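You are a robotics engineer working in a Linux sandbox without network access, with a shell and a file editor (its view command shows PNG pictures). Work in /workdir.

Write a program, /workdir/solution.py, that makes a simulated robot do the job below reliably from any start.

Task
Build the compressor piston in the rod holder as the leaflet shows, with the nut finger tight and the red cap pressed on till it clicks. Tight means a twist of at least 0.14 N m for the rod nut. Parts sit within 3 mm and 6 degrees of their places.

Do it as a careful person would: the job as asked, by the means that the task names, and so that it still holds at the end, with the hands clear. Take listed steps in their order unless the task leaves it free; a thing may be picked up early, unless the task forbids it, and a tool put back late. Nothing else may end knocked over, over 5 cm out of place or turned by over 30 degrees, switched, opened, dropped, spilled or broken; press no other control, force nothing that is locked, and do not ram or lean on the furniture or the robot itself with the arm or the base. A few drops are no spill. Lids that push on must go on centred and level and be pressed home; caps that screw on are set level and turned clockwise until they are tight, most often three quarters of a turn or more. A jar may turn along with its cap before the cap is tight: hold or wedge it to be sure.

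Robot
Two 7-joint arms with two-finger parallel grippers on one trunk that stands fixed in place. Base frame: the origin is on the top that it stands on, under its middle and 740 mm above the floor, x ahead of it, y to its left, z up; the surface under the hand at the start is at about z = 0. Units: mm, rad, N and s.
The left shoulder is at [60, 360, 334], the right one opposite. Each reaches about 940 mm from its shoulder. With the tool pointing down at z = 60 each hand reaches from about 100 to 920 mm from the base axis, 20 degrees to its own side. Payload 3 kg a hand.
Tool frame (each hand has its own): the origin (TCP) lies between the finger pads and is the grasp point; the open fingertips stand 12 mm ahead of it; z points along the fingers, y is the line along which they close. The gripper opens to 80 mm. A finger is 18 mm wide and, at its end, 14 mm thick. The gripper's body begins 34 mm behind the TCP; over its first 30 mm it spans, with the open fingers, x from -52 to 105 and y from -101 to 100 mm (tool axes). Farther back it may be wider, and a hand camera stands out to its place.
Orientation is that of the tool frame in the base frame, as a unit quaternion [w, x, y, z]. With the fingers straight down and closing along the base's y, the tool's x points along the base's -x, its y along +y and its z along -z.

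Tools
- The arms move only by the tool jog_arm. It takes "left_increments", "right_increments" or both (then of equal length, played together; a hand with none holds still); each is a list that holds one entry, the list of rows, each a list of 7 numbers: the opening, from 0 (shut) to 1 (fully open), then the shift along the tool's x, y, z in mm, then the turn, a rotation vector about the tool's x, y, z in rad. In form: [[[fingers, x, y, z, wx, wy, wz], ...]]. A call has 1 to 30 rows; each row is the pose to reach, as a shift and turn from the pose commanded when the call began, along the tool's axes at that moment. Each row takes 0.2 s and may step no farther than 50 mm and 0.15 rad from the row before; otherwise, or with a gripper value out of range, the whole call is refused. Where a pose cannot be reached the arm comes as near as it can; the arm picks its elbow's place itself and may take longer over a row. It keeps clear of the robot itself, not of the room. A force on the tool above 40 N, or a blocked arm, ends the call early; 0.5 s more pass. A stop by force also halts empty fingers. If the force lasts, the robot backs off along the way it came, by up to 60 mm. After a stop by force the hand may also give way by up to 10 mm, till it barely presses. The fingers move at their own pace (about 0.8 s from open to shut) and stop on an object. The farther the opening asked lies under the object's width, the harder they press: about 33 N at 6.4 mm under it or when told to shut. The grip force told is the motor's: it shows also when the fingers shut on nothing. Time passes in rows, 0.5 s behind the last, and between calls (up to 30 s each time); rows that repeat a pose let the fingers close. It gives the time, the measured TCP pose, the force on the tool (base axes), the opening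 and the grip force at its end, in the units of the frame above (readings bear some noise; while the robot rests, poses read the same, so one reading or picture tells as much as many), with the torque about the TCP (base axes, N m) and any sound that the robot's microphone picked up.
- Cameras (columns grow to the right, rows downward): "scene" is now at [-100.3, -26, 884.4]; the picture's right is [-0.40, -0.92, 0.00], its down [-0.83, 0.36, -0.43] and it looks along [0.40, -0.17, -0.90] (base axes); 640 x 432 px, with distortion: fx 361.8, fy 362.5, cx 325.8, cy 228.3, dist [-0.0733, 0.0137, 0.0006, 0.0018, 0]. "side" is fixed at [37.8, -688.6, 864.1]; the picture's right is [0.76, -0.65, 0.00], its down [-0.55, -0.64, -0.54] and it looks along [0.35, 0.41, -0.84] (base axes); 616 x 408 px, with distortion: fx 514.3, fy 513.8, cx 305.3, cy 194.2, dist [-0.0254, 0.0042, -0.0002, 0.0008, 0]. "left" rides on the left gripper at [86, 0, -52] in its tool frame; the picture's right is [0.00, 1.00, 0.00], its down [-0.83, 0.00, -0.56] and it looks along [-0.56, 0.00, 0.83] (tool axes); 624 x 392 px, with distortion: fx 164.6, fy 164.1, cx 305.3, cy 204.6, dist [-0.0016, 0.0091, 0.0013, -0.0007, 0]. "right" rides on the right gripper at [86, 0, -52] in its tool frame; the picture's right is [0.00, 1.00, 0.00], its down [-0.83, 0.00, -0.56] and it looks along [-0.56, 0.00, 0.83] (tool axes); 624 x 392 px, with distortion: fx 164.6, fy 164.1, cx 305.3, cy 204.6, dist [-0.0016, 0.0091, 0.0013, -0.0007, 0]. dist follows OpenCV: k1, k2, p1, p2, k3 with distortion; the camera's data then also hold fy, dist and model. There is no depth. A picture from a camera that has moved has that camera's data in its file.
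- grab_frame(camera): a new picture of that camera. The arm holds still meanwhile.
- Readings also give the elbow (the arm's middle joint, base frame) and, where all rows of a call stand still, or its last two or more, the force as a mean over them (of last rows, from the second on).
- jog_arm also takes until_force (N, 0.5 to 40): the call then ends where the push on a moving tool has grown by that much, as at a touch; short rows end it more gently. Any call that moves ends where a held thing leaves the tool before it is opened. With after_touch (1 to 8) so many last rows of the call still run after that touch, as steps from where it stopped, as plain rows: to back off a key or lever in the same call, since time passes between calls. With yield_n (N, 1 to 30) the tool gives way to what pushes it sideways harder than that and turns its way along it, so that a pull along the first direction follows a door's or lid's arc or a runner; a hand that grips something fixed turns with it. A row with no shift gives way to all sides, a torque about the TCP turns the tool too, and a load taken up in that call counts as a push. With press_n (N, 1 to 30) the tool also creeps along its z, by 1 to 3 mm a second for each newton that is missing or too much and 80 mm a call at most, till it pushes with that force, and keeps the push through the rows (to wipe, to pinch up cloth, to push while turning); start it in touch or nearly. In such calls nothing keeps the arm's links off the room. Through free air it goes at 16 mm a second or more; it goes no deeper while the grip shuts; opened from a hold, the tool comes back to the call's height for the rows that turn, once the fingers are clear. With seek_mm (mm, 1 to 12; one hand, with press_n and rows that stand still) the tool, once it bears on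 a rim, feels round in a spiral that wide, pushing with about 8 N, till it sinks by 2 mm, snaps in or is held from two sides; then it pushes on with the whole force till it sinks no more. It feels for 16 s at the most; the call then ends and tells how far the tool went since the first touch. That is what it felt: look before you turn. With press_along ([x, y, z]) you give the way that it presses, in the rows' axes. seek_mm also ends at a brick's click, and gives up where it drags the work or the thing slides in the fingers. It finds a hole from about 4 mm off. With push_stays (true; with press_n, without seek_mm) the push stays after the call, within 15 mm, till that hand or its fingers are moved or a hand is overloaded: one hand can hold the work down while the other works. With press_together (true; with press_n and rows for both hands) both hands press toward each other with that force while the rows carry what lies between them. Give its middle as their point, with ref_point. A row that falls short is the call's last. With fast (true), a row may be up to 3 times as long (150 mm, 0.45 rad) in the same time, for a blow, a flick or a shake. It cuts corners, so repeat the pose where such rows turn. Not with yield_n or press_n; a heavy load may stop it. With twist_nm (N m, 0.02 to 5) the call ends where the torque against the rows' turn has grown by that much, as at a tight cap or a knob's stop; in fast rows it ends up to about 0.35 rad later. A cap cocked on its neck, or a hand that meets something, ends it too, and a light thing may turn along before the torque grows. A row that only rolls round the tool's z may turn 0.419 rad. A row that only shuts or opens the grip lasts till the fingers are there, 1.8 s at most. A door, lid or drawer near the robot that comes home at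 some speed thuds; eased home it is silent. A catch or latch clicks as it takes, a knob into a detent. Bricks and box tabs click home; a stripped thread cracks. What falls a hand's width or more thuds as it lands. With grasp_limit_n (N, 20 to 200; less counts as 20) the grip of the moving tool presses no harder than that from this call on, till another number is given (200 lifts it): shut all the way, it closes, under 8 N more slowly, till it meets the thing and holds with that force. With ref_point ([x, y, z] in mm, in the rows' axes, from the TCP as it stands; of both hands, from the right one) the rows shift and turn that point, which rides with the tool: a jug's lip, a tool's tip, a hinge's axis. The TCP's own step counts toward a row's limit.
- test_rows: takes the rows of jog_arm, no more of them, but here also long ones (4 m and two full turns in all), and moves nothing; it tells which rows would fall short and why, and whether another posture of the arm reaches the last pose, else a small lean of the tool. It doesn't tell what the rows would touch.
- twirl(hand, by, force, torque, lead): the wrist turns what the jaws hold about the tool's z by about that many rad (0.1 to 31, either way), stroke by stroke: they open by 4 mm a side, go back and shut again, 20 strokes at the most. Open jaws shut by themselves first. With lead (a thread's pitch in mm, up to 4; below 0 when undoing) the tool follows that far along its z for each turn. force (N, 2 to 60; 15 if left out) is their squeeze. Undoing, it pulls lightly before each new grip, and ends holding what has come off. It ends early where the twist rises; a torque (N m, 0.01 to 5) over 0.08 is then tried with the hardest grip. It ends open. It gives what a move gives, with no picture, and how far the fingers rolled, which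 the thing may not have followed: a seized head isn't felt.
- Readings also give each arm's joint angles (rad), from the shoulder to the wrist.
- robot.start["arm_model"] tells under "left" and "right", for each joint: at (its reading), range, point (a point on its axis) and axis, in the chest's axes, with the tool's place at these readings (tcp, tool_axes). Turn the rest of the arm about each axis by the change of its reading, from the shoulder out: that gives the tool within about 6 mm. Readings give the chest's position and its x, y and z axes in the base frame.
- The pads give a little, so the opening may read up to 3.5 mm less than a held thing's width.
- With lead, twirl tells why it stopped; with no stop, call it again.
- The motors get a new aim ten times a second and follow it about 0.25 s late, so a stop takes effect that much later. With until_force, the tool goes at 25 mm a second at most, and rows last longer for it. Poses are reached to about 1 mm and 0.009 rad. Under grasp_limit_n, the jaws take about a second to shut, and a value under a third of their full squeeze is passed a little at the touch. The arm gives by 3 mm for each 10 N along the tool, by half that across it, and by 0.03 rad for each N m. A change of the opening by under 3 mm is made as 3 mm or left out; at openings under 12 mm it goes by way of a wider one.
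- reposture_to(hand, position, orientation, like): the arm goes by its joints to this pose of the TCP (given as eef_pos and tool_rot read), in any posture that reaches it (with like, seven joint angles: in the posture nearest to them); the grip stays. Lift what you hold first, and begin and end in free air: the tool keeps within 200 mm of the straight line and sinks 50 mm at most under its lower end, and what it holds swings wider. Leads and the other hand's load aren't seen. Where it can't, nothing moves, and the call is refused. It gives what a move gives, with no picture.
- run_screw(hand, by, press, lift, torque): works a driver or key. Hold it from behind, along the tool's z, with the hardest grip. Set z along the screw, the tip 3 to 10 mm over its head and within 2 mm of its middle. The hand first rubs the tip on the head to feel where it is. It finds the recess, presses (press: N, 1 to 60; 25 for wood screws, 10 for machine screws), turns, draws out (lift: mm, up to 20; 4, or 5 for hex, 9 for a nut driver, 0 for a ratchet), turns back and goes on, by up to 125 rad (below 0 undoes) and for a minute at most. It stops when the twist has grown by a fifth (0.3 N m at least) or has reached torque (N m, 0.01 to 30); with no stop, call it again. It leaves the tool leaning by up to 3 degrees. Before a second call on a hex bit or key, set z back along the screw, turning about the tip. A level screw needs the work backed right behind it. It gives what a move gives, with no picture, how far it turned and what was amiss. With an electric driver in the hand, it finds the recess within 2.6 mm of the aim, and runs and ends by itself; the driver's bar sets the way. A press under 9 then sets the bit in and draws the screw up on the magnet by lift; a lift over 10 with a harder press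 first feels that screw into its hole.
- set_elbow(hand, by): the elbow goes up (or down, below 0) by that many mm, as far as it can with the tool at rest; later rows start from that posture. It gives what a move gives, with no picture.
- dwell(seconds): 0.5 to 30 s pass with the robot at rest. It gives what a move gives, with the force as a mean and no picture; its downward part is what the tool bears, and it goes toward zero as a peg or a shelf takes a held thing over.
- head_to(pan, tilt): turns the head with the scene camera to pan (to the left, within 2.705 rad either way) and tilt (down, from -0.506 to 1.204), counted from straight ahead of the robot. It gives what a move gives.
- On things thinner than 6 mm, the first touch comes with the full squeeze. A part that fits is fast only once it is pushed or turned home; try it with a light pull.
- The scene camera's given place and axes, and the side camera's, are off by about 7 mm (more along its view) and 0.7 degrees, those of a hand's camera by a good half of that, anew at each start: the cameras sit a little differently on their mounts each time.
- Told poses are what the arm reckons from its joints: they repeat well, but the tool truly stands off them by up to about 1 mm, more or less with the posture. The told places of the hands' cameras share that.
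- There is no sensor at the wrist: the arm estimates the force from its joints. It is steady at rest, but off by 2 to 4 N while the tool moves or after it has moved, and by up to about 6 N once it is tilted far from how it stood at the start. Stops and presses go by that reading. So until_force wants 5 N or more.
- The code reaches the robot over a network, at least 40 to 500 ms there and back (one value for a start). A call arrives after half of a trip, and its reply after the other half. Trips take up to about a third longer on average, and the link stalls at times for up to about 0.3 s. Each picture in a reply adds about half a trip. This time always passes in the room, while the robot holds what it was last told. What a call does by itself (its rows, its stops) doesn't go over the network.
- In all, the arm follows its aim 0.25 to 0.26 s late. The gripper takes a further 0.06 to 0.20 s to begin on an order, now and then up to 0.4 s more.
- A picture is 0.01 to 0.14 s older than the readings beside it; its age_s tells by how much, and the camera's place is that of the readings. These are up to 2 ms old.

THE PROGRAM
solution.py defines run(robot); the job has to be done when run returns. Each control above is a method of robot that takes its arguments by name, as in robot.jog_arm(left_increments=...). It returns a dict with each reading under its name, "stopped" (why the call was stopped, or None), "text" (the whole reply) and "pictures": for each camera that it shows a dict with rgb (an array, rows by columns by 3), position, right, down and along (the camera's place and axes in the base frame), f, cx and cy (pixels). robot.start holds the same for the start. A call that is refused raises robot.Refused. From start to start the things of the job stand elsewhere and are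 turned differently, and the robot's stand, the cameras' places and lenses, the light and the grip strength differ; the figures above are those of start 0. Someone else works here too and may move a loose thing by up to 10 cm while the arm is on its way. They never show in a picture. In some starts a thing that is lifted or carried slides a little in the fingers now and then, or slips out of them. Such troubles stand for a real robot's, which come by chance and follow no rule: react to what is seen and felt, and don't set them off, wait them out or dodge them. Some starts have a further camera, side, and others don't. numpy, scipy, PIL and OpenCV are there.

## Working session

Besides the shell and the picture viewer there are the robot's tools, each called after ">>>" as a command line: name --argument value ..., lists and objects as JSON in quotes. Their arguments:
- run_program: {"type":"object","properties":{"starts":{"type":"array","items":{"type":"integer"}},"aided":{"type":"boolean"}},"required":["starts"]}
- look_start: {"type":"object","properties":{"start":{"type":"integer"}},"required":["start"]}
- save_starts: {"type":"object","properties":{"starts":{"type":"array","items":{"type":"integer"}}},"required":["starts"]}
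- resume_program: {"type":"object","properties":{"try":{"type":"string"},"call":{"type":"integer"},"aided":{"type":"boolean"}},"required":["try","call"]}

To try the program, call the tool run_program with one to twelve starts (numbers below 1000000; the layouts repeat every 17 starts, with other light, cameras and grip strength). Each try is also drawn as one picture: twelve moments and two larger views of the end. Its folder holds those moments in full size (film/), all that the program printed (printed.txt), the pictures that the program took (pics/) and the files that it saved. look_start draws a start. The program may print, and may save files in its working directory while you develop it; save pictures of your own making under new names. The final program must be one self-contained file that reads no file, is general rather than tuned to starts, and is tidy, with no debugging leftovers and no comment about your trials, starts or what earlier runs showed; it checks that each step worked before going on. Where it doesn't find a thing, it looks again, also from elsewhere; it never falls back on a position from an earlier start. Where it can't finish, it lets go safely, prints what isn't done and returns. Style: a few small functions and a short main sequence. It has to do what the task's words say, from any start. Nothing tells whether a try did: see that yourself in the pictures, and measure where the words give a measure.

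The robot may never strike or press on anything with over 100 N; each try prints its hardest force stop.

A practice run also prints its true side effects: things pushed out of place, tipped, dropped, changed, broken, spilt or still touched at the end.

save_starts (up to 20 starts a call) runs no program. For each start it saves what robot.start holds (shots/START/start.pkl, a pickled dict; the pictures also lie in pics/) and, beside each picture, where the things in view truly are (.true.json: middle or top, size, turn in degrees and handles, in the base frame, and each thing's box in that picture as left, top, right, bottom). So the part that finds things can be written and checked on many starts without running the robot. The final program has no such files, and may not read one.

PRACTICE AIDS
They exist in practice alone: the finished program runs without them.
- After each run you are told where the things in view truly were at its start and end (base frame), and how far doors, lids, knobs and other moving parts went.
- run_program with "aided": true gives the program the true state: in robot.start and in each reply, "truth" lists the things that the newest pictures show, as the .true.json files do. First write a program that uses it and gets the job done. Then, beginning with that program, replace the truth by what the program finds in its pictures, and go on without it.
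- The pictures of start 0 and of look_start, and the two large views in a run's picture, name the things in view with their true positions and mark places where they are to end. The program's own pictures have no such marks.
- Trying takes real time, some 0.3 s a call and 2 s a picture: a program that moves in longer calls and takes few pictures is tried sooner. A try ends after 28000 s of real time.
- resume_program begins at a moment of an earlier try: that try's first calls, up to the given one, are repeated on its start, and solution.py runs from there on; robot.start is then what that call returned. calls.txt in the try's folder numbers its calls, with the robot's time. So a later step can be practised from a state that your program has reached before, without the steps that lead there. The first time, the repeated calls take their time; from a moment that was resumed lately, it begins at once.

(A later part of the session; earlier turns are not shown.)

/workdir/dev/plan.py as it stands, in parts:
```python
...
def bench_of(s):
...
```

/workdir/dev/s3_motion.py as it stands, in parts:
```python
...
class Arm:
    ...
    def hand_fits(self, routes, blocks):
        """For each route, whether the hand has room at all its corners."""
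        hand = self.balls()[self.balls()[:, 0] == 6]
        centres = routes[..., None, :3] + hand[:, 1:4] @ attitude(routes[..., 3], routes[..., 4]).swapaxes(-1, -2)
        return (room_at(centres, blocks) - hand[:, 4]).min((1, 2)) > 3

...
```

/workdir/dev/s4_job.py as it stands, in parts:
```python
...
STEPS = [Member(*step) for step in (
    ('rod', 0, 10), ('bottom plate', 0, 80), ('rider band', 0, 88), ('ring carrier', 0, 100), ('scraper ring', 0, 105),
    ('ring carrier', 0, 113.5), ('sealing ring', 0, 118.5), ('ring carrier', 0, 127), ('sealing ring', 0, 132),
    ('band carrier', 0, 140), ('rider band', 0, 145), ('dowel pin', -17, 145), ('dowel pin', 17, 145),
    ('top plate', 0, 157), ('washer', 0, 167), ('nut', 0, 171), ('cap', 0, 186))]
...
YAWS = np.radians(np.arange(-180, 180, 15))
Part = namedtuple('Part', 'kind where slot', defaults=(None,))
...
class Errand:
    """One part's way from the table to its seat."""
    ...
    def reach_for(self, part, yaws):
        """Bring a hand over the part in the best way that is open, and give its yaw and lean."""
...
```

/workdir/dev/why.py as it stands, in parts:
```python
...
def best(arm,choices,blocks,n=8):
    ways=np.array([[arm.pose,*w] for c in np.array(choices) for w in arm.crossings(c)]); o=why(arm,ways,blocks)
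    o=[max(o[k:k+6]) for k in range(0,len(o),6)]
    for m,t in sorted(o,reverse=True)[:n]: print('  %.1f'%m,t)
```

>>> run_program --starts '[206,207,208,209,210,211,212,213,214,215,216,217]' --aided true

```text
start 206: the program ran to its end; ended at 1223 s after 577 calls; force stops 0; side effects: none; picture: runs/048_start206/film.png
truly, at the start (base frame, mm): piston rod middle [523.0, 451.0, 103.0], turned -66.0 degrees; bottom plate middle [380.0, 328.0, 10.0], turned -102.0 degrees; rider band middle [206.0, -77.0, 6.0], turned -112.0 degrees; ring carrier middle [241.0, 226.0, 7.0], turned -102.0 degrees; scraper ring middle [326.0, -24.0, 4.0], turned -79.0 degrees; ring carrier middle [176.0, 441.0, 7.0], turned -83.0 degrees; sealing ring middle [284.0, 139.0, 4.0], turned -86.0 degrees; ring carrier middle [222.0, 529.0, 7.0], turned -73.0 degrees; sealing ring middle [153.0, 35.0, 4.0], turned -103.0 degrees; band carrier middle [358.0, 406.0, 9.0], turned -82.0 degrees; rider band middle [354.0, -129.0, 6.0], turned -109.0 degrees; dowel pin middle [543.0, 405.0, 21.0], turned -66.0 degrees; dowel pin middle [555.0, 378.0, 21.0], turned -66.0 degrees; top plate middle [337.0, 564.0, 5.0], turned -111.0 degrees; rod washer middle [569.0, 348.0, 20.0], turned -66.0 degrees; rod nut middle [344.0, 64.0, 6.0], turned -81.0 degrees
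truly, at the end (base frame, mm): piston rod middle [360.0, 220.0, 103.0], turned -91.0 degrees; bottom plate middle [360.0, 220.0, 90.0], turned 107.0 degrees; rider band middle [360.0, 220.0, 94.0], turned -128.0 degrees; scraper ring middle [360.0, 220.0, 109.0], turned -36.0 degrees; ring carrier middle [360.0, 220.0, 133.0], turned -129.0 degrees; sealing ring middle [360.0, 220.0, 122.0], turned -42.0 degrees; ring carrier middle [360.0, 220.0, 120.0], turned -180.0 degrees; sealing ring middle [360.0, 220.0, 136.0], turned -105.0 degrees; band carrier middle [360.0, 220.0, 149.0], turned -90.0 degrees; rider band middle [360.0, 220.0, 151.0], turned -112.0 degrees; dowel pin middle [360.0, 204.0, 155.0], turned 100.0 degrees; dowel pin middle [360.0, 236.0, 155.0], turned -126.0 degrees; top plate middle [360.0, 220.0, 162.0], turned 88.0 degrees; rod washer middle [360.0, 220.0, 169.0], turned -166.0 degrees; rod nut middle [360.0, 220.0, 177.0], turned -26.0 degrees; thread cap middle [360.0, 220.0, 193.0], turned 48.0 degrees
ring carrier: the arm stopped: stopped in row 10 (left hand): the held thing left the tool; the commanded pose is now the measured one
The piston is built.
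robot time 1223.1 calls 577 cpu 45

start 207: the program ran to its end; ended at 1105 s after 481 calls; force stops 0; side effects: none; picture: runs/048_start207/film.png
truly, at the start (base frame, mm): piston rod middle [573.0, 342.0, 103.0], turned -112.0 degrees; bottom plate middle [429.0, 334.0, 10.0], turned -94.0 degrees; rider band middle [176.0, -87.0, 6.0], turned -86.0 degrees; ring carrier middle [213.0, 223.0, 7.0], turned -100.0 degrees; scraper ring middle [355.0, 27.0, 4.0], turned -103.0 degrees; ring carrier middle [278.0, 309.0, 7.0], turned -56.0 degrees; sealing ring middle [207.0, 143.0, 4.0], turned -79.0 degrees; ring carrier middle [202.0, 545.0, 7.0], turned -105.0 degrees; sealing ring middle [211.0, 11.0, 4.0], turned -109.0 degrees; band carrier middle [350.0, 423.0, 9.0], turned -116.0 degrees; rider band middle [259.0, -76.0, 6.0], turned -86.0 degrees; top plate middle [463.0, 513.0, 5.0], turned -80.0 degrees; rod washer middle [531.0, 238.0, 20.0], turned -112.0 degrees; rod nut middle [393.0, 136.0, 6.0], turned -87.0 degrees; thread cap middle [432.0, 114.0, 7.0], turned -91.0 degrees; leaflet middle [589.0, -88.0, 133.0], turned -94.0 degrees
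truly, at the end (base frame, mm): piston rod middle [360.0, 220.0, 103.0], turned -90.0 degrees; bottom plate middle [360.0, 220.0, 90.0], turned -141.0 degrees; rider band middle [361.0, 220.0, 151.0], turned -73.0 degrees; ring carrier middle [360.0, 220.0, 120.0], turned -43.0 degrees; scraper ring middle [361.0, 220.0, 109.0], turned -75.0 degrees; ring carrier middle [360.0, 220.0, 107.0], turned -118.0 degrees; sealing ring middle [360.0, 220.0, 122.0], turned -51.0 degrees; ring carrier middle [360.0, 220.0, 133.0], turned 178.0 degrees; sealing ring middle [360.0, 220.0, 136.0], turned -111.0 degrees; band carrier middle [360.0, 220.0, 149.0], turned -92.0 degrees; rider band middle [360.0, 220.0, 94.0], turned -73.0 degrees; dowel pin middle [360.0, 204.0, 155.0], turned 79.0 degrees; dowel pin middle [361.0, 237.0, 155.0], turned -127.0 degrees; top plate middle [360.0, 220.0, 162.0], turned -92.0 degrees; rod washer middle [360.0, 220.0, 169.0], turned -164.0 degrees; rod nut middle [360.0, 220.0, 177.0], turned -87.0 degrees
The piston is built.
robot time 1104.9 calls 481 cpu 26

start 208: the program ran to its end; ended at 1074 s after 500 calls; force stops 0; side effects: none; picture: runs/048_start208/film.png
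truly, at the start (base frame, mm): piston rod middle [505.0, 419.0, 103.0], turned -102.0 degrees; bottom plate middle [381.0, 336.0, 10.0], turned -83.0 degrees; rider band middle [259.0, -97.0, 6.0], turned -91.0 degrees; ring carrier middle [289.0, 313.0, 7.0], turned -95.0 degrees; scraper ring middle [396.0, 20.0, 4.0], turned -100.0 degrees; ring carrier middle [245.0, 399.0, 7.0], turned -95.0 degrees; sealing ring middle [201.0, 202.0, 4.0], turned -64.0 degrees; ring carrier middle [182.0, 544.0, 7.0], turned -114.0 degrees; sealing ring middle [211.0, 30.0, 4.0], turned -124.0 degrees; band carrier middle [400.0, 453.0, 9.0], turned -88.0 degrees; rider band middle [368.0, -97.0, 6.0], turned -88.0 degrees; dowel pin middle [494.0, 370.0, 21.0], turned -102.0 degrees; dowel pin middle [488.0, 341.0, 21.0], turned -102.0 degrees; top plate middle [298.0, 500.0, 5.0], turned -121.0 degrees; rod washer middle [481.0, 310.0, 20.0], turned -102.0 degrees; rod nut middle [330.0, 117.0, 6.0], turned -101.0 degrees
truly, at the end (base frame, mm): piston rod middle [360.0, 220.0, 103.0], turned -90.0 degrees; bottom plate middle [360.0, 220.0, 90.0], turned -128.0 degrees; rider band middle [360.0, 220.0, 151.0], turned -78.0 degrees; ring carrier middle [360.0, 220.0, 107.0], turned 175.0 degrees; scraper ring middle [361.0, 220.0, 109.0], turned -11.0 degrees; ring carrier middle [360.0, 220.0, 133.0], turned -126.0 degrees; sealing ring middle [360.0, 220.0, 122.0], turned -5.0 degrees; ring carrier middle [360.0, 220.0, 120.0], turned 170.0 degrees; sealing ring middle [360.0, 220.0, 136.0], turned -95.0 degrees; band carrier middle [360.0, 220.0, 149.0], turned -91.0 degrees; rider band middle [360.0, 220.0, 94.0], turned 16.0 degrees; dowel pin middle [360.0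, 203.0, 155.0], turned 62.0 degrees; dowel pin middle [361.0, 236.0, 155.0], turned -130.0 degrees; top plate middle [360.0, 220.0, 162.0], turned -91.0 degrees; rod washer middle [360.0, 220.0, 169.0], turned -148.0 degrees; rod nut middle [360.0, 220.0, 177.0], turned -84.0 degrees
cap: it is not where it was
The piston is built.
robot time 1074.3 calls 500 cpu 31

start 209: the program ran to its end; ended at 2470 s after 1219 calls; force stops 0; side effects: none; picture: runs/048_start209/film.png
truly, at the start (base frame, mm): piston rod middle [518.0, 31.0, 103.0], turned -98.0 degrees; bottom plate middle [218.0, -186.0, 10.0], turned -116.0 degrees; rider band middle [234.0, -510.0, 6.0], turned -72.0 degrees; ring carrier middle [186.0, -47.0, 7.0], turned -87.0 degrees; scraper ring middle [335.0, -392.0, 4.0], turned -62.0 degrees; ring carrier middle [248.0, 27.0, 7.0], turned -96.0 degrees; sealing ring middle [215.0, -302.0, 4.0], turned -79.0 degrees; ring carrier middle [213.0, 122.0, 7.0], turned -97.0 degrees; sealing ring middle [213.0, -426.0, 4.0], turned -96.0 degrees; band carrier middle [324.0, 33.0, 9.0], turned -100.0 degrees; rider band middle [414.0, -497.0, 6.0], turned -123.0 degrees; dowel pin middle [512.0, -19.0, 21.0], turned -98.0 degrees; dowel pin middle [508.0, -48.0, 21.0], turned -98.0 degrees; top plate middle [407.0, 136.0, 5.0], turned -114.0 degrees; rod washer middle [504.0, -80.0, 20.0], turned -98.0 degrees; rod nut middle [388.0, -272.0, 6.0], turned -89.0 degrees
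truly, at the end (base frame, mm): piston rod middle [360.0, -180.0, 103.0], turned -90.0 degrees; bottom plate middle [360.0, -180.0, 90.0], turned -160.0 degrees; rider band middle [234.0, -510.0, 6.0], turned -72.0 degrees; ring carrier middle [360.0, -180.0, 107.0], turned -98.0 degrees; scraper ring middle [360.0, -179.0, 109.0], turned -62.0 degrees; ring carrier middle [360.0, -180.0, 120.0], turned -126.0 degrees; sealing ring middle [163.0, -352.0, 4.0], turned -81.0 degrees; ring carrier middle [360.0, -180.0, 134.0], turned -112.0 degrees; sealing ring middle [360.0, -180.0, 123.0], turned -51.0 degrees; band carrier middle [324.0, 33.0, 9.0], turned -100.0 degrees; rider band middle [360.0, -180.0, 94.0], turned 29.0 degrees; dowel pin middle [508.0, -48.0, 21.0], turned -97.0 degrees; top plate middle [407.0, 136.0, 5.0], turned -114.0 degrees; rod washer middle [504.0, -80.0, 20.0], turned -97.0 degrees; rod nut middle [388.0, -272.0, 6.0], turned -89.0 degrees; thread cap middle [347.0, -278.0, 7.0], turned -126.0 degrees
ring carrier: the arm stopped: stopped in row 5 (right hand): the held thing left the tool; the commanded pose is now the measured one
sealing ring: it is not where it was
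sealing ring: neither hand could take it where it lay
sealing ring: neither hand could take it where it lay
sealing ring: neither hand could take it where it lay
sealing ring: neither hand could take it where it lay
sealing ring: neither hand could take it where it lay
sealing ring: neither hand could take it where it lay
sealing ring: neither hand could take it where it lay
sealing ring: neither hand could take it where it lay
sealing ring: neither hand could take it where it lay
sealing ring: neither hand could take it where it lay
sealing ring: neither hand could take it where it lay
sealing ring: neither hand could take it where it lay
sealing ring: neither hand could take it where it lay
sealing ring: neither hand could take it where it lay
sealing ring: neither hand could take it where it lay
sealing ring: neither hand could take it where it lay
Stopped: the sealing ring could not be seated. Not built in: sealing ring, band carrier, rider band, dowel pin, dowel pin, top plate, washer, nut, cap.
robot time 2469.8 calls 1219 cpu 282

start 210: the program ran to its end; ended at 1204 s after 567 calls; force stops 0; side effects: none; picture: runs/048_start210/film.png
truly, at the start (base frame, mm): piston rod middle [450.0, 479.0, 103.0], turned -103.0 degrees; bottom plate middle [320.0, 329.0, 10.0], turned -75.0 degrees; rider band middle [160.0, -48.0, 6.0], turned -95.0 degrees; ring carrier middle [228.0, 220.0, 7.0], turned -105.0 degrees; scraper ring middle [343.0, 42.0, 4.0], turned -80.0 degrees; ring carrier middle [232.0, 378.0, 7.0], turned -83.0 degrees; sealing ring middle [234.0, 94.0, 4.0], turned -104.0 degrees; ring carrier middle [232.0, 568.0, 7.0], turned -123.0 degrees; sealing ring middle [260.0, 9.0, 4.0], turned -85.0 degrees;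 band carrier middle [314.0, 410.0, 9.0], turned -86.0 degrees; rider band middle [302.0, -78.0, 6.0], turned -64.0 degrees; dowel pin middle [438.0, 431.0, 21.0], turned -103.0 degrees; dowel pin middle [431.0, 402.0, 21.0], turned -103.0 degrees; top plate middle [326.0, 505.0, 5.0], turned -97.0 degrees; rod washer middle [424.0, 370.0, 20.0], turned -103.0 degrees; rod nut middle [387.0, 125.0, 6.0], turned -90.0 degrees
truly, at the end (base frame, mm): piston rod middle [360.0, 220.0, 103.0], turned -89.0 degrees; bottom plate middle [360.0, 220.0, 90.0], turned -135.0 degrees; rider band middle [360.0, 221.0, 151.0], turned -64.0 degrees; ring carrier middle [360.0, 220.0, 107.0], turned -44.0 degrees; scraper ring middle [360.0, 220.0, 109.0], turned -4.0 degrees; ring carrier middle [360.0, 220.0, 133.0], turned -97.0 degrees; sealing ring middle [360.0, 220.0, 122.0], turned -103.0 degrees; ring carrier middle [360.0, 220.0, 120.0], turned 147.0 degrees; sealing ring middle [360.0, 220.0, 136.0], turned -54.0 degrees; band carrier middle [360.0, 220.0, 149.0], turned -88.0 degrees; rider band middle [360.0, 220.0, 94.0], turned -48.0 degrees; dowel pin middle [360.0, 204.0, 155.0], turned 47.0 degrees; dowel pin middle [359.0, 237.0, 155.0], turned -49.0 degrees; top plate middle [360.0, 220.0, 162.0], turned -88.0 degrees; rod washer middle [360.0, 220.0, 169.0], turned -149.0 degrees; rod nut middle [360.0, 220.0, 177.0], turned -29.0 degrees
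bottom plate: the arm stopped: stopped in row 4 (left hand): the held thing left the tool; the commanded pose is now the measured one
dowel pin: the arm stopped: stopped in row 8 (left hand): the held thing left the tool; the commanded pose is now the measured one
The piston is built.
robot time 1203.7 calls 567 cpu 37

start 211: the program ran to its end; ended at 1140 s after 525 calls; force stops 0; side effects: none; picture: runs/048_start211/film.png
truly, at the start (base frame, mm): piston rod middle [490.0, 357.0, 103.0], turned -108.0 degrees; bottom plate middle [347.0, 352.0, 10.0], turned -89.0 degrees; rider band middle [200.0, -101.0, 6.0], turned -67.0 degrees; ring carrier middle [169.0, 271.0, 7.0], turned -53.0 degrees; scraper ring middle [366.0, 12.0, 4.0], turned -85.0 degrees; ring carrier middle [187.0, 366.0, 7.0], turned -128.0 degrees; sealing ring middle [183.0, 170.0, 4.0], turned -60.0 degrees; ring carrier middle [178.0, 483.0, 7.0], turned -108.0 degrees; sealing ring middle [271.0, 18.0, 4.0], turned -86.0 degrees; band carrier middle [415.0, 469.0, 9.0], turned -77.0 degrees; rider band middle [329.0, -85.0, 6.0], turned -96.0 degrees; dowel pin middle [474.0, 309.0, 21.0], turned -108.0 degrees; dowel pin middle [465.0, 281.0, 21.0], turned -108.0 degrees; top plate middle [343.0, 561.0, 5.0], turned -93.0 degrees; rod washer middle [455.0, 250.0, 20.0], turned -108.0 degrees; rod nut middle [268.0, 156.0, 6.0], turned -55.0 degrees
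truly, at the end (base frame, mm): piston rod middle [360.0, 220.0, 103.0], turned -90.0 degrees; bottom plate middle [360.0, 220.0, 90.0], turned -136.0 degrees; rider band middle [360.0, 220.0, 151.0], turned -55.0 degrees; ring carrier middle [360.0, 220.0, 107.0], turned -56.0 degrees; scraper ring middle [360.0, 221.0, 109.0], turned 3.0 degrees; ring carrier middle [360.0, 220.0, 120.0], turned -116.0 degrees; sealing ring middle [360.0, 221.0, 122.0], turned -33.0 degrees; ring carrier middle [359.0, 220.0, 133.0], turned -170.0 degrees; sealing ring middle [359.0, 221.0, 136.0], turned -74.0 degrees; band carrier middle [359.0, 220.0, 149.0], turned -92.0 degrees; rider band middle [360.0, 221.0, 94.0], turned -83.0 degrees; dowel pin middle [359.0, 204.0, 155.0], turned -66.0 degrees; top plate middle [359.0, 220.0, 162.0], turned -90.0 degrees; rod washer middle [360.0, 220.0, 169.0], turned 174.0 degrees; rod nut middle [360.0, 220.0, 177.0], turned -25.0 degrees; thread cap middle [360.0, 220.0, 193.0], turned -46.0 degrees
rod: the arm stopped: stopped in row 6 (left hand): the held thing left the tool; the commanded pose is now the measured one
The piston is built.
robot time 1139.6 calls 525 cpu 39

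start 212: the program ran to its end; ended at 964 s after 468 calls; force stops 0; side effects: none; picture: runs/048_start212/film.png
truly, at the start (base frame, mm): piston rod middle [474.0, 389.0, 103.0], turned -96.0 degrees; bottom plate middle [257.0, 240.0, 10.0], turned -112.0 degrees; rider band middle [151.0, -23.0, 6.0], turned -105.0 degrees; ring carrier middle [178.0, 219.0, 7.0], turned -93.0 degrees; scraper ring middle [368.0, -7.0, 4.0], turned -109.0 degrees; ring carrier middle [222.0, 389.0, 7.0], turned -112.0 degrees; sealing ring middle [180.0, 107.0, 4.0], turned -98.0 degrees; sealing ring middle [260.0, 23.0, 4.0], turned -67.0 degrees; band carrier middle [319.0, 382.0, 9.0], turned -64.0 degrees; rider band middle [259.0, -103.0, 6.0], turned -67.0 degrees; dowel pin middle [470.0, 339.0, 21.0], turned -96.0 degrees; dowel pin middle [467.0, 309.0, 21.0], turned -96.0 degrees; top plate middle [390.0, 506.0, 5.0], turned -59.0 degrees; rod washer middle [464.0, 277.0, 20.0], turned -96.0 degrees; rod nut middle [260.0, 116.0, 6.0], turned -118.0 degrees; thread cap middle [326.0, 72.0, 7.0], turned -59.0 degrees
truly, at the end (base frame, mm): piston rod middle [360.0, 220.0, 103.0], turned -89.0 degrees; bottom plate middle [360.0, 220.0, 90.0], turned -23.0 degrees; rider band middle [360.0, 220.0, 94.0], turned -90.0 degrees; ring carrier middle [360.0, 220.0, 107.0], turned -64.0 degrees; scraper ring middle [360.0, 220.0, 109.0], turned -19.0 degrees; ring carrier middle [360.0, 220.0, 120.0], turned -158.0 degrees; sealing ring middle [360.0, 220.0, 122.0], turned -54.0 degrees; sealing ring middle [360.0, 220.0, 136.0], turned -81.0 degrees; band carrier middle [360.0, 220.0, 149.0], turned -92.0 degrees; rider band middle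 [359.0, 220.0, 151.0], turned -57.0 degrees; dowel pin middle [359.0, 203.0, 155.0], turned -46.0 degrees; dowel pin middle [360.0, 236.0, 155.0], turned -80.0 degrees; top plate middle [360.0, 220.0, 162.0], turned -91.0 degrees; rod washer middle [359.0, 220.0, 169.0], turned -163.0 degrees; rod nut middle [360.0, 220.0, 177.0], turned -83.0 degrees; thread cap middle [360.0, 220.0, 193.0], turned -43.0 degrees
The piston is built.
robot time 964.4 calls 468 cpu 26

start 213: the program ran to its end; ended at 1301 s after 519 calls; force stops 0; side effects: none; picture: runs/048_start213/film.png
truly, at the start (base frame, mm): piston rod middle [520.0, 476.0, 103.0], turned -105.0 degrees; bottom plate middle [278.0, 261.0, 10.0], turned -96.0 degrees; rider band middle [257.0, -71.0, 6.0], turned -63.0 degrees; ring carrier middle [177.0, 213.0, 7.0], turned -91.0 degrees; scraper ring middle [361.0, 0.0, 4.0], turned -109.0 degrees; ring carrier middle [210.0, 396.0, 7.0], turned -83.0 degrees; sealing ring middle [206.0, 131.0, 4.0], turned -70.0 degrees; ring carrier middle [150.0, 504.0, 7.0], turned -64.0 degrees; sealing ring middle [210.0, 39.0, 4.0], turned -117.0 degrees; band carrier middle [362.0, 334.0, 9.0], turned -64.0 degrees; rider band middle [404.0, -102.0, 6.0], turned -100.0 degrees; dowel pin middle [507.0, 428.0, 21.0], turned -105.0 degrees; dowel pin middle [499.0, 399.0, 21.0], turned -105.0 degrees; top plate middle [331.0, 431.0, 5.0], turned -73.0 degrees; rod washer middle [491.0, 368.0, 20.0], turned -105.0 degrees; rod nut middle [407.0, 132.0, 6.0], turned -66.0 degrees
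truly, at the end (base frame, mm): piston rod middle [360.0, 220.0, 103.0], turned -90.0 degrees; bottom plate middle [360.0, 220.0, 90.0], turned -83.0 degrees; rider band middle [360.0, 221.0, 94.0], turned -36.0 degrees; ring carrier middle [360.0, 220.0, 107.0], turned -93.0 degrees; scraper ring middle [360.0, 220.0, 109.0], turned -51.0 degrees; ring carrier middle [360.0, 220.0, 120.0], turned -130.0 degrees; sealing ring middle [360.0, 220.0, 122.0], turned -72.0 degrees; ring carrier middle [360.0, 220.0, 133.0], turned -141.0 degrees; sealing ring middle [360.0, 220.0, 136.0], turned -90.0 degrees; band carrier middle [360.0, 220.0, 149.0], turned -91.0 degrees; rider band middle [360.0, 220.0, 151.0], turned 3.0 degrees; dowel pin middle [360.0, 204.0, 155.0], turned 57.0 degrees; top plate middle [360.0, 220.0, 162.0], turned -91.0 degrees; rod washer middle [360.0, 220.0, 169.0], turned -153.0 degrees; rod nut middle [360.0, 220.0, 177.0], turned -17.0 degrees; thread cap middle [360.0, 220.0, 193.0], turned -29.0 degrees
The piston is built.
robot time 1301.0 calls 519 cpu 28

start 214: the program ran to its end; ended at 1221 s after 482 calls; force stops 0; side effects: none; picture: runs/048_start214/film.png
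truly, at the start (base frame, mm): piston rod middle [504.0, 354.0, 103.0], turned -99.0 degrees; bottom plate middle [356.0, 344.0, 10.0], turned -64.0 degrees; rider band middle [146.0, -23.0, 6.0], turned -124.0 degrees; ring carrier middle [233.0, 335.0, 7.0], turned -71.0 degrees; scraper ring middle [335.0, 39.0, 4.0], turned -80.0 degrees; ring carrier middle [261.0, 429.0, 7.0], turned -85.0 degrees; sealing ring middle [248.0, 219.0, 4.0], turned -78.0 degrees; ring carrier middle [169.0, 505.0, 7.0], turned -67.0 degrees; sealing ring middle [256.0, 46.0, 4.0], turned -97.0 degrees; band carrier middle [431.0, 448.0, 9.0], turned -69.0 degrees; rider band middle [258.0, -102.0, 6.0], turned -74.0 degrees; dowel pin middle [496.0, 305.0, 21.0], turned -99.0 degrees; dowel pin middle [491.0, 275.0, 21.0], turned -99.0 degrees; top plate middle [277.0, 530.0, 5.0], turned -68.0 degrees; rod washer middle [486.0, 244.0, 20.0], turned -99.0 degrees; rod nut middle [249.0, 109.0, 6.0], turned -79.0 degrees
truly, at the end (base frame, mm): piston rod middle [360.0, 220.0, 103.0], turned -90.0 degrees; bottom plate middle [360.0, 220.0, 90.0], turned -109.0 degrees; rider band middle [360.0, 220.0, 94.0], turned -109.0 degrees; ring carrier middle [360.0, 220.0, 120.0], turned -101.0 degrees; scraper ring middle [359.0, 220.0, 109.0], turned -80.0 degrees; ring carrier middle [360.0, 220.0, 107.0], turned -115.0 degrees; sealing ring middle [360.0, 219.0, 122.0], turned 11.0 degrees; ring carrier middle [360.0, 220.0, 133.0], turned -142.0 degrees; sealing ring middle [359.0, 220.0, 136.0], turned -67.0 degrees; band carrier middle [360.0, 220.0, 149.0], turned -88.0 degrees; rider band middle [359.0, 220.0, 151.0], turned -45.0 degrees; dowel pin middle [360.0,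 203.0, 155.0], turned 147.0 degrees; dowel pin middle [359.0, 236.0, 155.0], turned -85.0 degrees; top plate middle [360.0, 220.0, 162.0], turned -88.0 degrees; rod washer middle [359.0, 219.0, 169.0], turned -158.0 degrees; rod nut middle [360.0, 220.0, 177.0], turned -77.0 degrees
The piston is built.
robot time 1221.2 calls 482 cpu 27

start 215: the program ran to its end; ended at 1129 s after 527 calls; force stops 0; side effects: none; picture: runs/048_start215/film.png
truly, at the start (base frame, mm): piston rod middle [518.0, 338.0, 103.0], turned -70.0 degrees; bottom plate middle [270.0, 205.0, 10.0], turned -103.0 degrees; rider band middle [220.0, -76.0, 6.0], turned -74.0 degrees; ring carrier middle [190.0, 221.0, 7.0], turned -85.0 degrees; scraper ring middle [378.0, -17.0, 4.0], turned -56.0 degrees; ring carrier middle [261.0, 422.0, 7.0], turned -124.0 degrees; sealing ring middle [182.0, 119.0, 4.0], turned -97.0 degrees; ring carrier middle [369.0, 427.0, 7.0], turned -56.0 degrees; sealing ring middle [241.0, 19.0, 4.0], turned -111.0 degrees; band carrier middle [400.0, 343.0, 9.0], turned -93.0 degrees; rider band middle [355.0, -126.0, 6.0], turned -95.0 degrees; dowel pin middle [535.0, 291.0, 21.0], turned -70.0 degrees; dowel pin middle [545.0, 263.0, 21.0], turned -70.0 degrees; top plate middle [277.0, 520.0, 5.0], turned -56.0 degrees; rod washer middle [555.0, 233.0, 20.0], turned -70.0 degrees; rod nut middle [301.0, 116.0, 6.0], turned -76.0 degrees
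truly, at the end (base frame, mm): piston rod middle [360.0, 220.0, 103.0], turned -90.0 degrees; bottom plate middle [360.0, 220.0, 90.0], turned 2.0 degrees; rider band middle [361.0, 220.0, 94.0], turned -44.0 degrees; ring carrier middle [360.0, 220.0, 133.0], turned -40.0 degrees; scraper ring middle [360.0, 220.0, 109.0], turned 34.0 degrees; ring carrier middle [360.0, 220.0, 120.0], turned -155.0 degrees; sealing ring middle [360.0, 220.0, 122.0], turned -82.0 degrees; ring carrier middle [360.0, 220.0, 107.0], turned -116.0 degrees; sealing ring middle [360.0, 220.0, 136.0], turned -82.0 degrees; band carrier middle [360.0, 220.0, 149.0], turned -90.0 degrees; rider band middle [360.0, 220.0, 151.0], turned -20.0 degrees; dowel pin middle [360.0, 237.0, 156.0], turned -124.0 degrees; dowel pin middle [360.0, 204.0, 155.0], turned 69.0 degrees; top plate middle [360.0, 220.0, 162.0], turned -90.0 degrees; rod washer middle [360.0, 220.0, 169.0], turned -149.0 degrees; rod nut middle [360.0, 220.0, 177.0], turned 40.0 degrees
dowel pin: the arm stopped: stopped in row 9 (left hand): the held thing left the tool; the commanded pose is now the measured one
The piston is built.
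robot time 1128.8 calls 527 cpu 29

start 216: the program ran to its end; ended at 1670 s after 784 calls; force stops 0; side effects: none; picture: runs/048_start216/film.png
truly, at the start (base frame, mm): piston rod middle [416.0, 442.0, 103.0], turned -69.0 degrees; bottom plate middle [258.0, 259.0, 10.0], turned -64.0 degrees; rider band middle [150.0, -8.0, 6.0], turned -97.0 degrees; ring carrier middle [170.0, 260.0, 7.0], turned -77.0 degrees; scraper ring middle [381.0, -2.0, 4.0], turned -130.0 degrees; ring carrier middle [185.0, 430.0, 7.0], turned -104.0 degrees; sealing ring middle [225.0, 135.0, 4.0], turned -92.0 degrees; ring carrier middle [217.0, 531.0, 7.0], turned -83.0 degrees; sealing ring middle [255.0, 9.0, 4.0], turned -87.0 degrees; band carrier middle [318.0, 375.0, 9.0], turned -79.0 degrees; rider band middle [341.0, -111.0, 6.0], turned -106.0 degrees; dowel pin middle [434.0, 395.0, 21.0], turned -69.0 degrees; dowel pin middle [445.0, 367.0, 21.0], turned -69.0 degrees; top plate middle [314.0, 493.0, 5.0], turned -63.0 degrees; rod washer middle [457.0, 337.0, 20.0], turned -69.0 degrees; rod nut middle [469.0, 231.0, 6.0], turned -64.0 degrees
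truly, at the end (base frame, mm): piston rod middle [360.0, 220.0, 103.0], turned -90.0 degrees; bottom plate middle [360.0, 220.0, 90.0], turned -32.0 degrees; rider band middle [360.0, 220.0, 94.0], turned -67.0 degrees; ring carrier middle [360.0, 220.0, 120.0], turned -63.0 degrees; scraper ring middle [360.0, 221.0, 109.0], turned -40.0 degrees; ring carrier middle [360.0, 220.0, 133.0], turned -135.0 degrees; sealing ring middle [360.0, 220.0, 122.0], turned -48.0 degrees; ring carrier middle [360.0, 220.0, 107.0], turned 122.0 degrees; sealing ring middle [360.0, 220.0, 136.0], turned -60.0 degrees; band carrier middle [360.0, 220.0, 149.0], turned -90.0 degrees; rider band middle [360.0, 220.0, 151.0], turned -94.0 degrees; dowel pin middle [360.0, 204.0, 156.0], turned 166.0 degrees; dowel pin middle [360.0, 237.0, 156.0], turned -125.0 degrees; top plate middle [360.0, 220.0, 162.0], turned -92.0 degrees; rod washer middle [360.0, 220.0, 169.0], turned -65.0 degrees; rod nut middle [360.0, 220.0, 177.0], turned -168.0 degrees
bottom plate: the arm stopped: stopped in row 8 (right hand): the held thing left the tool; the commanded pose is now the measured one
bottom plate: the arm stopped: stopped in row 6 (left hand): the held thing left the tool; the commanded pose is now the measured one
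ring carrier: the arm stopped: stopped in row 13 (left hand): the held thing left the tool; the commanded pose is now the measured one
ring carrier: it is not between the fingers
The piston is built.
robot time 1670.1 calls 784 cpu 83

start 217: the program ran to its end; ended at 1267 s after 544 calls; force stops 0; side effects: none; picture: runs/048_start217/film.png
truly, at the start (base frame, mm): piston rod middle [453.0, 444.0, 103.0], turned -86.0 degrees; bottom plate middle [313.0, 344.0, 10.0], turned -90.0 degrees; rider band middle [148.0, -66.0, 6.0], turned -52.0 degrees; ring carrier middle [265.0, 200.0, 7.0], turned -119.0 degrees; scraper ring middle [359.0, -6.0, 4.0], turned -86.0 degrees; ring carrier middle [204.0, 337.0, 7.0], turned -72.0 degrees; sealing ring middle [165.0, 234.0, 4.0], turned -92.0 degrees; ring carrier middle [208.0, 452.0, 7.0], turned -74.0 degrees; sealing ring middle [198.0, 109.0, 4.0], turned -75.0 degrees; band carrier middle [351.0, 429.0, 9.0], turned -96.0 degrees; rider band middle [274.0, -114.0, 6.0], turned -104.0 degrees; dowel pin middle [456.0, 394.0, 21.0], turned -86.0 degrees; dowel pin middle [458.0, 364.0, 21.0], turned -86.0 degrees; top plate middle [231.0, 538.0, 5.0], turned -123.0 degrees; rod washer middle [460.0, 332.0, 20.0], turned -86.0 degrees; rod nut middle [336.0, 85.0, 6.0], turned -53.0 degrees
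truly, at the end (base frame, mm): piston rod middle [360.0, 220.0, 103.0], turned -89.0 degrees; bottom plate middle [360.0, 220.0, 90.0], turned -135.0 degrees; rider band middle [360.0, 220.0, 151.0], turned -22.0 degrees; ring carrier middle [360.0, 220.0, 107.0], turned -44.0 degrees; scraper ring middle [360.0, 220.0, 109.0], turned 59.0 degrees; ring carrier middle [360.0, 221.0, 120.0], turned -71.0 degrees; sealing ring middle [360.0, 221.0, 136.0], turned -62.0 degrees; ring carrier middle [360.0, 220.0, 133.0], turned -119.0 degrees; sealing ring middle [360.0, 221.0, 122.0], turned -30.0 degrees; band carrier middle [360.0, 220.0, 149.0], turned 90.0 degrees; rider band middle [360.0, 220.0, 94.0], turned -89.0 degrees; dowel pin middle [360.0, 204.0, 155.0], turned 94.0 degrees; dowel pin middle [360.0, 237.0, 155.0], turned -132.0 degrees; top plate middle [360.0, 220.0, 162.0], turned 90.0 degrees; rod washer middle [360.0, 221.0, 169.0], turned -140.0 degrees; rod nut middle [360.0, 220.0, 177.0], turned -70.0 degrees
scraper ring: the arm stopped: stopped in row 4 (left hand): the held thing left the tool; the commanded pose is now the measured one
scraper ring: the arm stopped: stopped in row 10 (left hand): the held thing left the tool; the commanded pose is now the measured one
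The piston is built.
robot time 1266.7 calls 544 cpu 35
```

```bash
cd /workdir; for s in 207 208 214 216; do grep "  pat" runs/048_start$s/log.txt | tail -1 | cut -c1-20,170-260; done; grep -v "jog_arm\|test_rows\|PIC\|  loose" runs/048_start209/log.txt | cut -c1-200 | sed -n '/STEP sealing ring 0 132/,$p' | head -30; ls runs/048_start209/film | head -20
```

```text
  pat -0.46 None sna
  pat 0.04 stopped igot snap
  pat 0.04 stopped igot snap
  pat -0.06 stopped  got thudsnap
STEP sealing ring 0 132
388 reposture_to r build_in/deliver/pick/reach_for/approach/go_home t 797.8 p [498.2, -271.4, 424.7] w 71.8 F [-1.0, 0.4, 0.5] q [0.19, -0.35, 0.0, 2.2, 0.0, 1.3, -0.2] {'like': [0.2, -0.35, 0.0, 2.2,
392 reposture_to l build_in/deliver/pick/reach_for/approach/go_home t 806.9 p [498.8, 271.3, 424.4] w 72.2 F [2.2, 1.4, -1.1] q [0.17, -0.35, 0.03, 2.2, 0.01, 1.3, -0.21] {'like': [0.2, -0.35, 0.0, 2.
394 reposture_to l build_in/deliver/pick/reach_for/approach/go_home t 811.3 p [498.8, 271.3, 424.4] w 72.2 F [2.1, 1.4, -1.2] q [0.17, -0.35, 0.03, 2.2, 0.01, 1.3, -0.21] {'like': [0.2, -0.35, 0.0, 2.
398 reposture_to r build_in/deliver/pick/reach_for/approach/go_home t 820.4 p [498.8, -270.5, 425.1] w 71.8 F [-1.8, -1.9, -1.6] q [0.16, -0.35, 0.03, 2.2, 0.01, 1.3, -0.21] {'like': [0.2, -0.35, 0.0,
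400 reposture_to r build_in/deliver/pick/reach_for/push_out/approach/go_home t 823.8 p [497.9, -271.2, 424.7] w 80.0 F [-1.9, -1.3, -3.2] q [0.16, -0.35, 0.03, 2.2, 0.01, 1.3, -0.21] {'like': [0.2, -0
404 reposture_to l build_in/deliver/pick/reach_for/push_out/approach/go_home t 835.5 p [498.3, 272.2, 424.7] w 80.0 F [2.0, -0.2, -2.1] q [0.17, -0.35, 0.03, 2.2, 0.01, 1.3, -0.21] {'like': [0.2, -0.3
TROUBLE neither hand could take it where it lay
  search sealing ring [[162.0, -352.0], [368.0, -138.0], [166.0, -352.0]] 2
  inspect sealing ring [368.0, -138.0] [362.2, -137.2, 26.82, 4.69, 1.28] 0.08 -57.2
431 reposture_to r build_in/deliver/pick/claim/search/inspect/view/approach/go_home t 886.2 p [497.8, -271.8, 425.2] w 0.0 F [-0.1, -0.3, 1.1] q [0.18, -0.35, 0.02, 2.2, 0.01, 1.31, -0.21] {'like': [0
433 reposture_to r build_in/deliver/pick/claim/search/inspect/view/approach/go_home t 888.6 p [498.6, -271.3, 424.7] w 0.0 F [-2.3, 0.3, 1.2] q [0.18, -0.35, 0.02, 2.2, 0.01, 1.3, -0.21] {'like': [0.2
435 reposture_to r build_in/deliver/pick/claim/search/inspect/view/approach/go_home t 891.1 p [498.6, -271.4, 424.6] w 0.0 F [-0.6, 0.0, 1.1] q [0.18, -0.35, 0.02, 2.2, 0.0, 1.3, -0.2] {'like': [0.2, 
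441 reposture_to r build_in/deliver/pick/claim/search/inspect/view/approach/go_home t 901.6 p [498.8, -270.6, 424.4] w 0.0 F [0.0, -1.7, 1.6] q [0.16, -0.34, 0.03, 2.19, 0.01, 1.31, -0.21] {'like': [0
  inspect sealing ring [162.0, -352.0] [163.46, -353.15, 0.0, 4.81, 0.0] 0.59 73.03
447 reposture_to r build_in/deliver/pick/reach_for/approach/go_home t 914.2 p [498.7, -271.2, 425.1] w 71.8 F [-0.7, -1.3, -0.5] q [0.2, -0.35, -0.0, 2.2, 0.0, 1.31, -0.2] {'like': [0.2, -0.35, 0.0, 2
451 reposture_to l build_in/deliver/pick/reach_for/approach/go_home t 922.6 p [498.0, 270.5, 424.8] w 72.2 F [0.5, 0.8, -1.3] q [0.18, -0.35, 0.02, 2.2, 0.0, 1.3, -0.21] {'like': [0.2, -0.35, 0.0, 2.2
453 reposture_to l build_in/deliver/pick/reach_for/approach/go_home t 926.2 p [498.6, 271.0, 424.9] w 72.2 F [-0.5, 1.1, -2.4] q [0.18, -0.35, 0.02, 2.2, 0.0, 1.3, -0.2] {'like': [0.2, -0.35, 0.0, 2.2
457 reposture_to r build_in/deliver/pick/reach_for/approach/go_home t 936.0 p [498.5, -272.4, 425.0] w 71.8 F [-1.0, -0.8, -0.3] q [0.17, -0.35, 0.02, 2.2, 0.01, 1.3, -0.21] {'like': [0.2, -0.35, 0.0,
459 reposture_to r build_in/deliver/pick/reach_for/push_out/approach/go_home t 940.1 p [498.4, -271.0, 425.0] w 80.0 F [-0.6, -0.6, -1.0] q [0.17, -0.35, 0.02, 2.2, 0.01, 1.3, -0.21] {'like': [0.2, -0
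463 reposture_to l build_in/deliver/pick/reach_for/push_out/approach/go_home t 951.4 p [498.8, 270.8, 425.1] w 80.0 F [-0.2, 0.6, -0.8] q [0.18, -0.35, 0.02, 2.2, 0.0, 1.3, -0.2] {'like': [0.2, -0.35,
TROUBLE neither hand could take it where it lay
  search sealing ring [[164.0, -352.0], [366.0, -136.0], [168.0, -352.0]] 2
  inspect sealing ring [366.0, -136.0] [352.77, -149.15, 27.37, 4.78, 1.36] 0.08 -72.55
490 reposture_to r build_in/deliver/pick/claim/search/inspect/view/approach/go_home t 1001.1 p [498.6, -271.2, 424.7] w 0.0 F [-2.1, 0.3, -1.6] q [0.17, -0.35, 0.02, 2.2, 0.01, 1.3, -0.21] {'like': [0
492 reposture_to r build_in/deliver/pick/claim/search/inspect/view/approach/go_home t 1003.5 p [498.6, -271.1, 424.4] w 0.0 F [-1.5, -1.4, -0.4] q [0.17, -0.35, 0.03, 2.2, 0.01, 1.3, -0.21] {'like': [
494 reposture_to r build_in/deliver/pick/claim/search/inspect/view/approach/go_home t 1006.0 p [498.7, -271.2, 424.5] w 0.0 F [-1.5, -1.4, -0.4] q [0.17, -0.35, 0.03, 2.2, 0.01, 1.3, -0.21] {'like': [
500 reposture_to r build_in/deliver/pick/claim/search/inspect/view/approach/go_home t 1016.5 p [498.5, -270.8, 424.9] w 0.0 F [-0.9, 0.2, 0.1] q [0.19, -0.35, 0.01, 2.2, 0.0, 1.3, -0.21] {'like': [0.2
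  inspect sealing ring [164.0, -352.0] [163.59, -353.08, 0.0, 2.21, 0.0] 0.6 74.83
506 reposture_to r build_in/deliver/pick/reach_for/approach/go_home t 1029.7 p [499.2, -271.4, 424.2] w 72.2 F [-1.9, -0.8, 0.5] q [0.2, -0.34, -0.0, 2.2, 0.0, 1.3, -0.2] {'like': [0.2, -0.35, 0.0, 2.
00_0s.png
01_57s.png
02_133s.png
03_213s.png
04_332s.png
05_638s.png
06_789s.png
07_1083s.png
08_1332s.png
09_1643s.png
10_2242s.png
11_2470s.png
```

View /workdir/runs/048_start209/film.png

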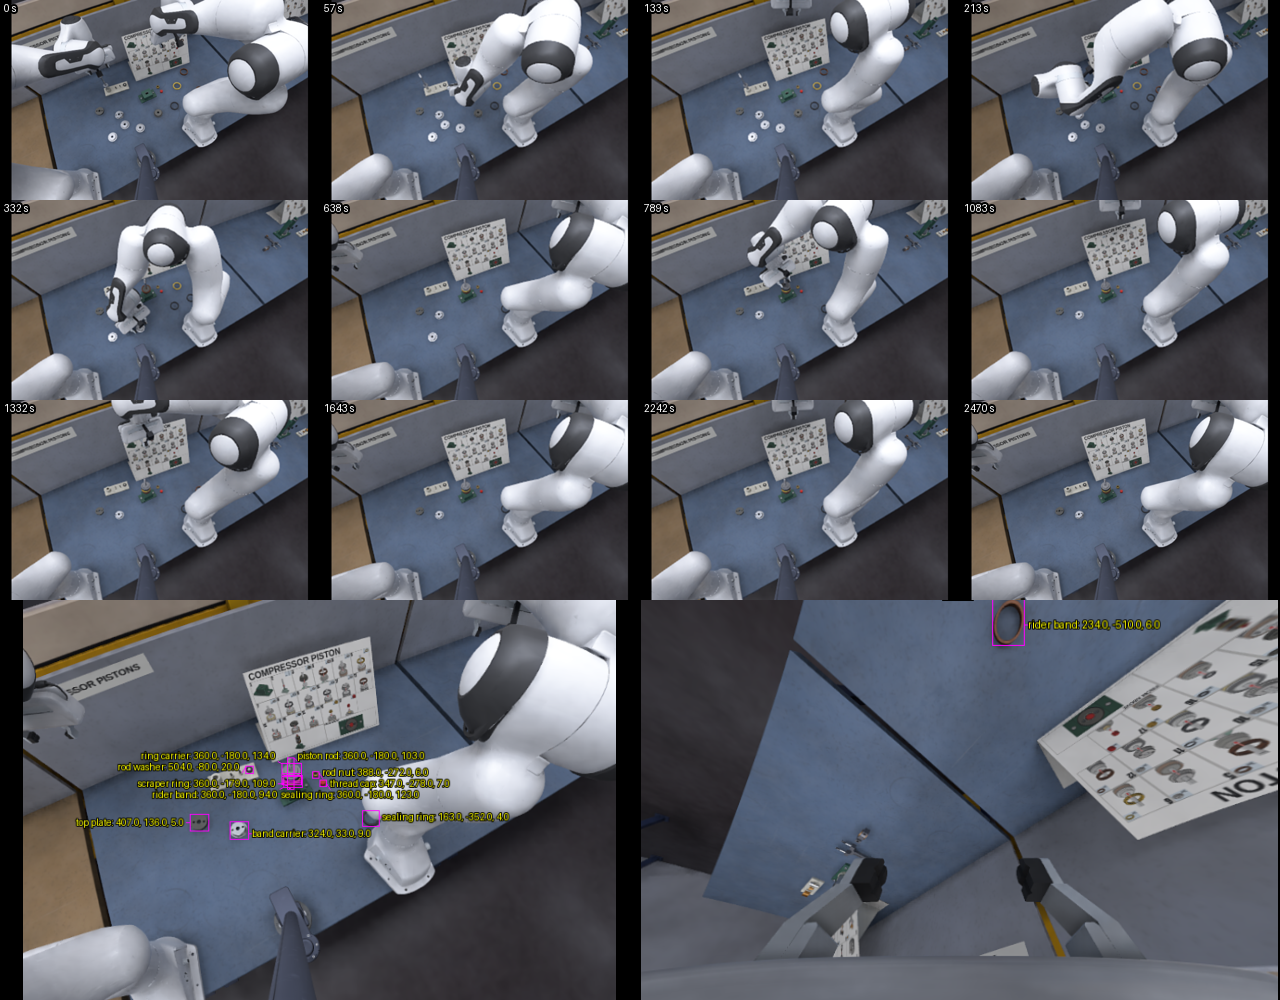

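```bash
cd /workdir && cat dev/fake.py && cat > dev/t23.py <<'E'
from why import *
b=bench_of(5); b.built=STEPS[:8]
b.loose=[p for p in b.loose if p.kind in ('band carrier','top plate','nut') or p.slot]+[Part('cap',np.r_[347,-278,0,0,0.]),Part('rider band',np.r_[234,-510,0,0,0.])]
b.loose=[p for p in b.loose if p.kind!='rod']
part=Part('sealing ring',np.r_[163.5,-353,0,0,0.])
ap=Arm.approach
def approach(self,choices,blocks,penalties=0.0):
    try: return ap(self,choices,blocks,penalties)
    except NoWay:
        choices=np.array(choices); p=penalties+np.zeros(len(choices))
        k=sorted(np.flatnonzero(self.hand_fits(choices,blocks)),key=lambda k:p[k])[:240]
        print(self.side,len(choices),len(k)); best(self,choices[k],blocks,4); raise
Arm.approach=approach
e=Errand(b,STEPS[8])
try: print(e.reach_for(part,YAWS))
except Trouble as t: print(t)
E
dev/py dev/t23.py
```

```text
"""kinematic stand-in for the robot, for trying the planner offline"""
import pickle
exec(open('/workdir/dev/s1_geom.py').read()); exec(open('/workdir/dev/s3_motion.py').read())
class Fake:
    class Refused(Exception): pass
    def __init__(s, start):
        st = pickle.load(open(f'/workdir/shots/{start}/start.pkl', 'rb')); s.q = {k: np.array(st[k + '_joint angles']) for k in ('left', 'right')}
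        s.t = 0; s.homes = 0; s.Refused = Fake.Refused; s.start = s.reply(); s.st = st
    def reply(s):
        r = dict(stopped=None, text='every row is in reach', time=s.t)
        for k, q in s.q.items():
            p, R = frames(k, q)[-1]
            r.update({k + '_eef_pos': p.tolist(), k + '_tool_rot': np.roll(Rotation.from_matrix(R).as_quat(), 1).tolist(), k + '_joint angles': q.tolist(), k + '_gripper_width': 80})
        return r
    def test_rows(s, **kw): return s.reply()
    def reposture_to(s, hand, like, **kw): s.q[hand] = np.array(like); s.t += 5; s.homes += 1; return s.reply()
    def jog_arm(s, **kw):
        k = 'left' if 'left_increments' in kw else 'right'; rows = np.array(kw[k + '_increments'][0]); p, R = frames(k, s.q[k])[-1]
        assert len(rows) <= 30
        d = np.diff(np.r_[np.zeros((1, 3)), rows[:, 1:4]], axis=0); assert np.linalg.norm(d, axis=1).max() < 50
        P = p + rows[:, 1:4] @ R.T; Rs = R @ Rotation.from_rotvec(rows[:, 4:]).as_matrix()
        yaw = np.arctan2(-Rs[:, 0, 1], Rs[:, 1, 1]); lean = np.arctan2(-(Rs[:, :2, 2] * heading(yaw).T).sum(1), -Rs[:, 2, 2])
        q, short = follow(k, s.q[k], np.c_[P, yaw, lean][None]); s.q[k] = q[0, -1]; s.t += 0.2 * len(rows) + 0.8
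        return s.reply()
right 48 48
  -4.6 yaw -15 lean 0.82 short 0.04 slack -0.06 j4 room (41, (18, 31, 22)) fixed (193, (8, 27, 2)) self (5, (1, 31, 10)) low 141 n 32
  -5.1 yaw 15 lean 0.82 short 0.03 slack -0.05 j4 room (49, (18, 31, 21)) fixed (199, (8, 28, 2)) self (4, (1, 31, 10)) low 141 n 32
  -5.4 yaw 0 lean 0.82 short 0.02 slack -0.01 j4 room (41, (18, 31, 21)) fixed (205, (8, 9, 2)) self (4, (1, 31, 10)) low 141 n 32
  -8.4 yaw 30 lean 0.82 short 0.03 slack -0.07 j4 room (26, (32, 31, 13)) fixed (197, (8, 28, 2)) self (1, (0, 30, 38)) low 141 n 32
left 48 48
  -5.7 yaw 15 lean 0.82 short 0.01 slack 0.59 j2 room (42, (32, 31, 11)) fixed (4, (17, 26, 20)) self (309, (4, 0, 10)) low 141 n 32
  -7.5 yaw -0 lean 0.82 short 0.02 slack 0.46 j2 room (41, (18, 31, 39)) fixed (2, (17, 27, 20)) self (309, (4, 0, 10)) low 141 n 32
  -8.4 yaw 30 lean 0.82 short 0.01 slack 0.67 j2 room (26, (32, 31, 13)) fixed (1, (12, 30, 44)) self (309, (4, 0, 10)) low 141 n 32
  -10.9 yaw -15 lean 0.82 short 0.05 slack -0.13 j4 room (46, (18, 31, 40)) fixed (0, (17, 26, 20)) self (309, (4, 0, 10)) low 141 n 32
left 120 120
  -40.6 yaw -15 lean 0.50 short 0.01 slack 0.52 j2 room (62, (18, 31, 39)) fixed (-30, (17, 26, 20)) self (309, (4, 0, 10)) low 176 n 32
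  -41.1 yaw -0 lean 0.50 short 0.01 slack 0.61 j2 room (54, (18, 31, 39)) fixed (-31, (13, 31, 20)) self (309, (4, 0, 10)) low 176 n 32
  -42.4 yaw -210 lean -0.45 short 0.05 slack 0.29 j4 room (59, (18, 31, 20)) fixed (-32, (17, 29, 10)) self (309, (4, 0, 10)) low 180 n 32
  -42.5 yaw 15 lean 0.50 short 0.01 slack 0.50 j7 room (55, (18, 31, 39)) fixed (-32, (17, 29, 10)) self (309, (4, 0, 10)) low 176 n 32
right 120 120
  -26.4 yaw 210 lean -0.45 short 0.10 slack -0.25 j4 room (63, (16, 31, 20)) fixed (206, (8, 0, 2)) self (-16, (3, 30, 1)) low 183 n 32
  -29.8 yaw 195 lean -0.45 short 0.18 slack -0.25 j4 room (57, (18, 31, 39)) fixed (206, (8, 0, 2)) self (-18, (3, 30, 1)) low 190 n 32
  -30.6 yaw 30 lean 0.50 short 0.17 slack -0.26 j4 room (65, (18, 31, 21)) fixed (202, (8, 29, 2)) self (-20, (1, 31, 10)) low 180 n 32
  -31.5 yaw -180 lean -0.45 short 0.18 slack -0.55 j7 room (59, (18, 31, 39)) fixed (10, (5, 25, 2)) self (-21, (5, 29, 1)) low 176 n 32
right 2880 240
  -1.0 yaw 0 lean 0.80 short 0.02 slack -0.01 j4 room (17, (22, 28, 17)) fixed (143, (0, 33, 39)) self (9, (0, 33, 11)) low 144 n 34
  -1.6 yaw 60 lean 0.80 short 0.04 slack -0.02 j4 room (18, (22, 31, 13)) fixed (157, (1, 33, 40)) self (8, (0, 31, 29)) low 144 n 34
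  -4.2 yaw 45 lean 0.80 short 0.06 slack -0.06 j4 room (7, (22, 32, 13)) fixed (174, (1, 33, 40)) self (5, (1, 33, 10)) low 144 n 34
  -5.0 yaw 15 lean 0.80 short 0.02 slack -0.03 j4 room (7, (22, 32, 13)) fixed (116, (0, 33, 39)) self (4, (1, 31, 10)) low 144 n 34
left 2880 240
  -7.3 yaw 45 lean 0.80 short 0.01 slack 0.53 j7 room (13, (22, 32, 13)) fixed (2, (17, 25, 21)) self (309, (4, 0, 10)) low 144 n 34
  -11.0 yaw -300 lean 0.80 short 0.04 slack -0.22 j7 room (12, (31, 31, 12)) fixed (5, (12, 32, 44)) self (309, (4, 0, 10)) low 105 n 34
  -17.0 yaw 30 lean 0.80 short 0.02 slack 0.57 j2 room (20, (33, 33, 13)) fixed (-7, (13, 33, 20)) self (309, (4, 0, 10)) low 144 n 34
  -19.4 yaw 30 lean 0.80 short 0.02 slack 0.49 j7 room (18, (33, 31, 13)) fixed (-9, (17, 28, 10)) self (309, (4, 0, 10)) low 144 n 34
neither hand could take it where it lay
```

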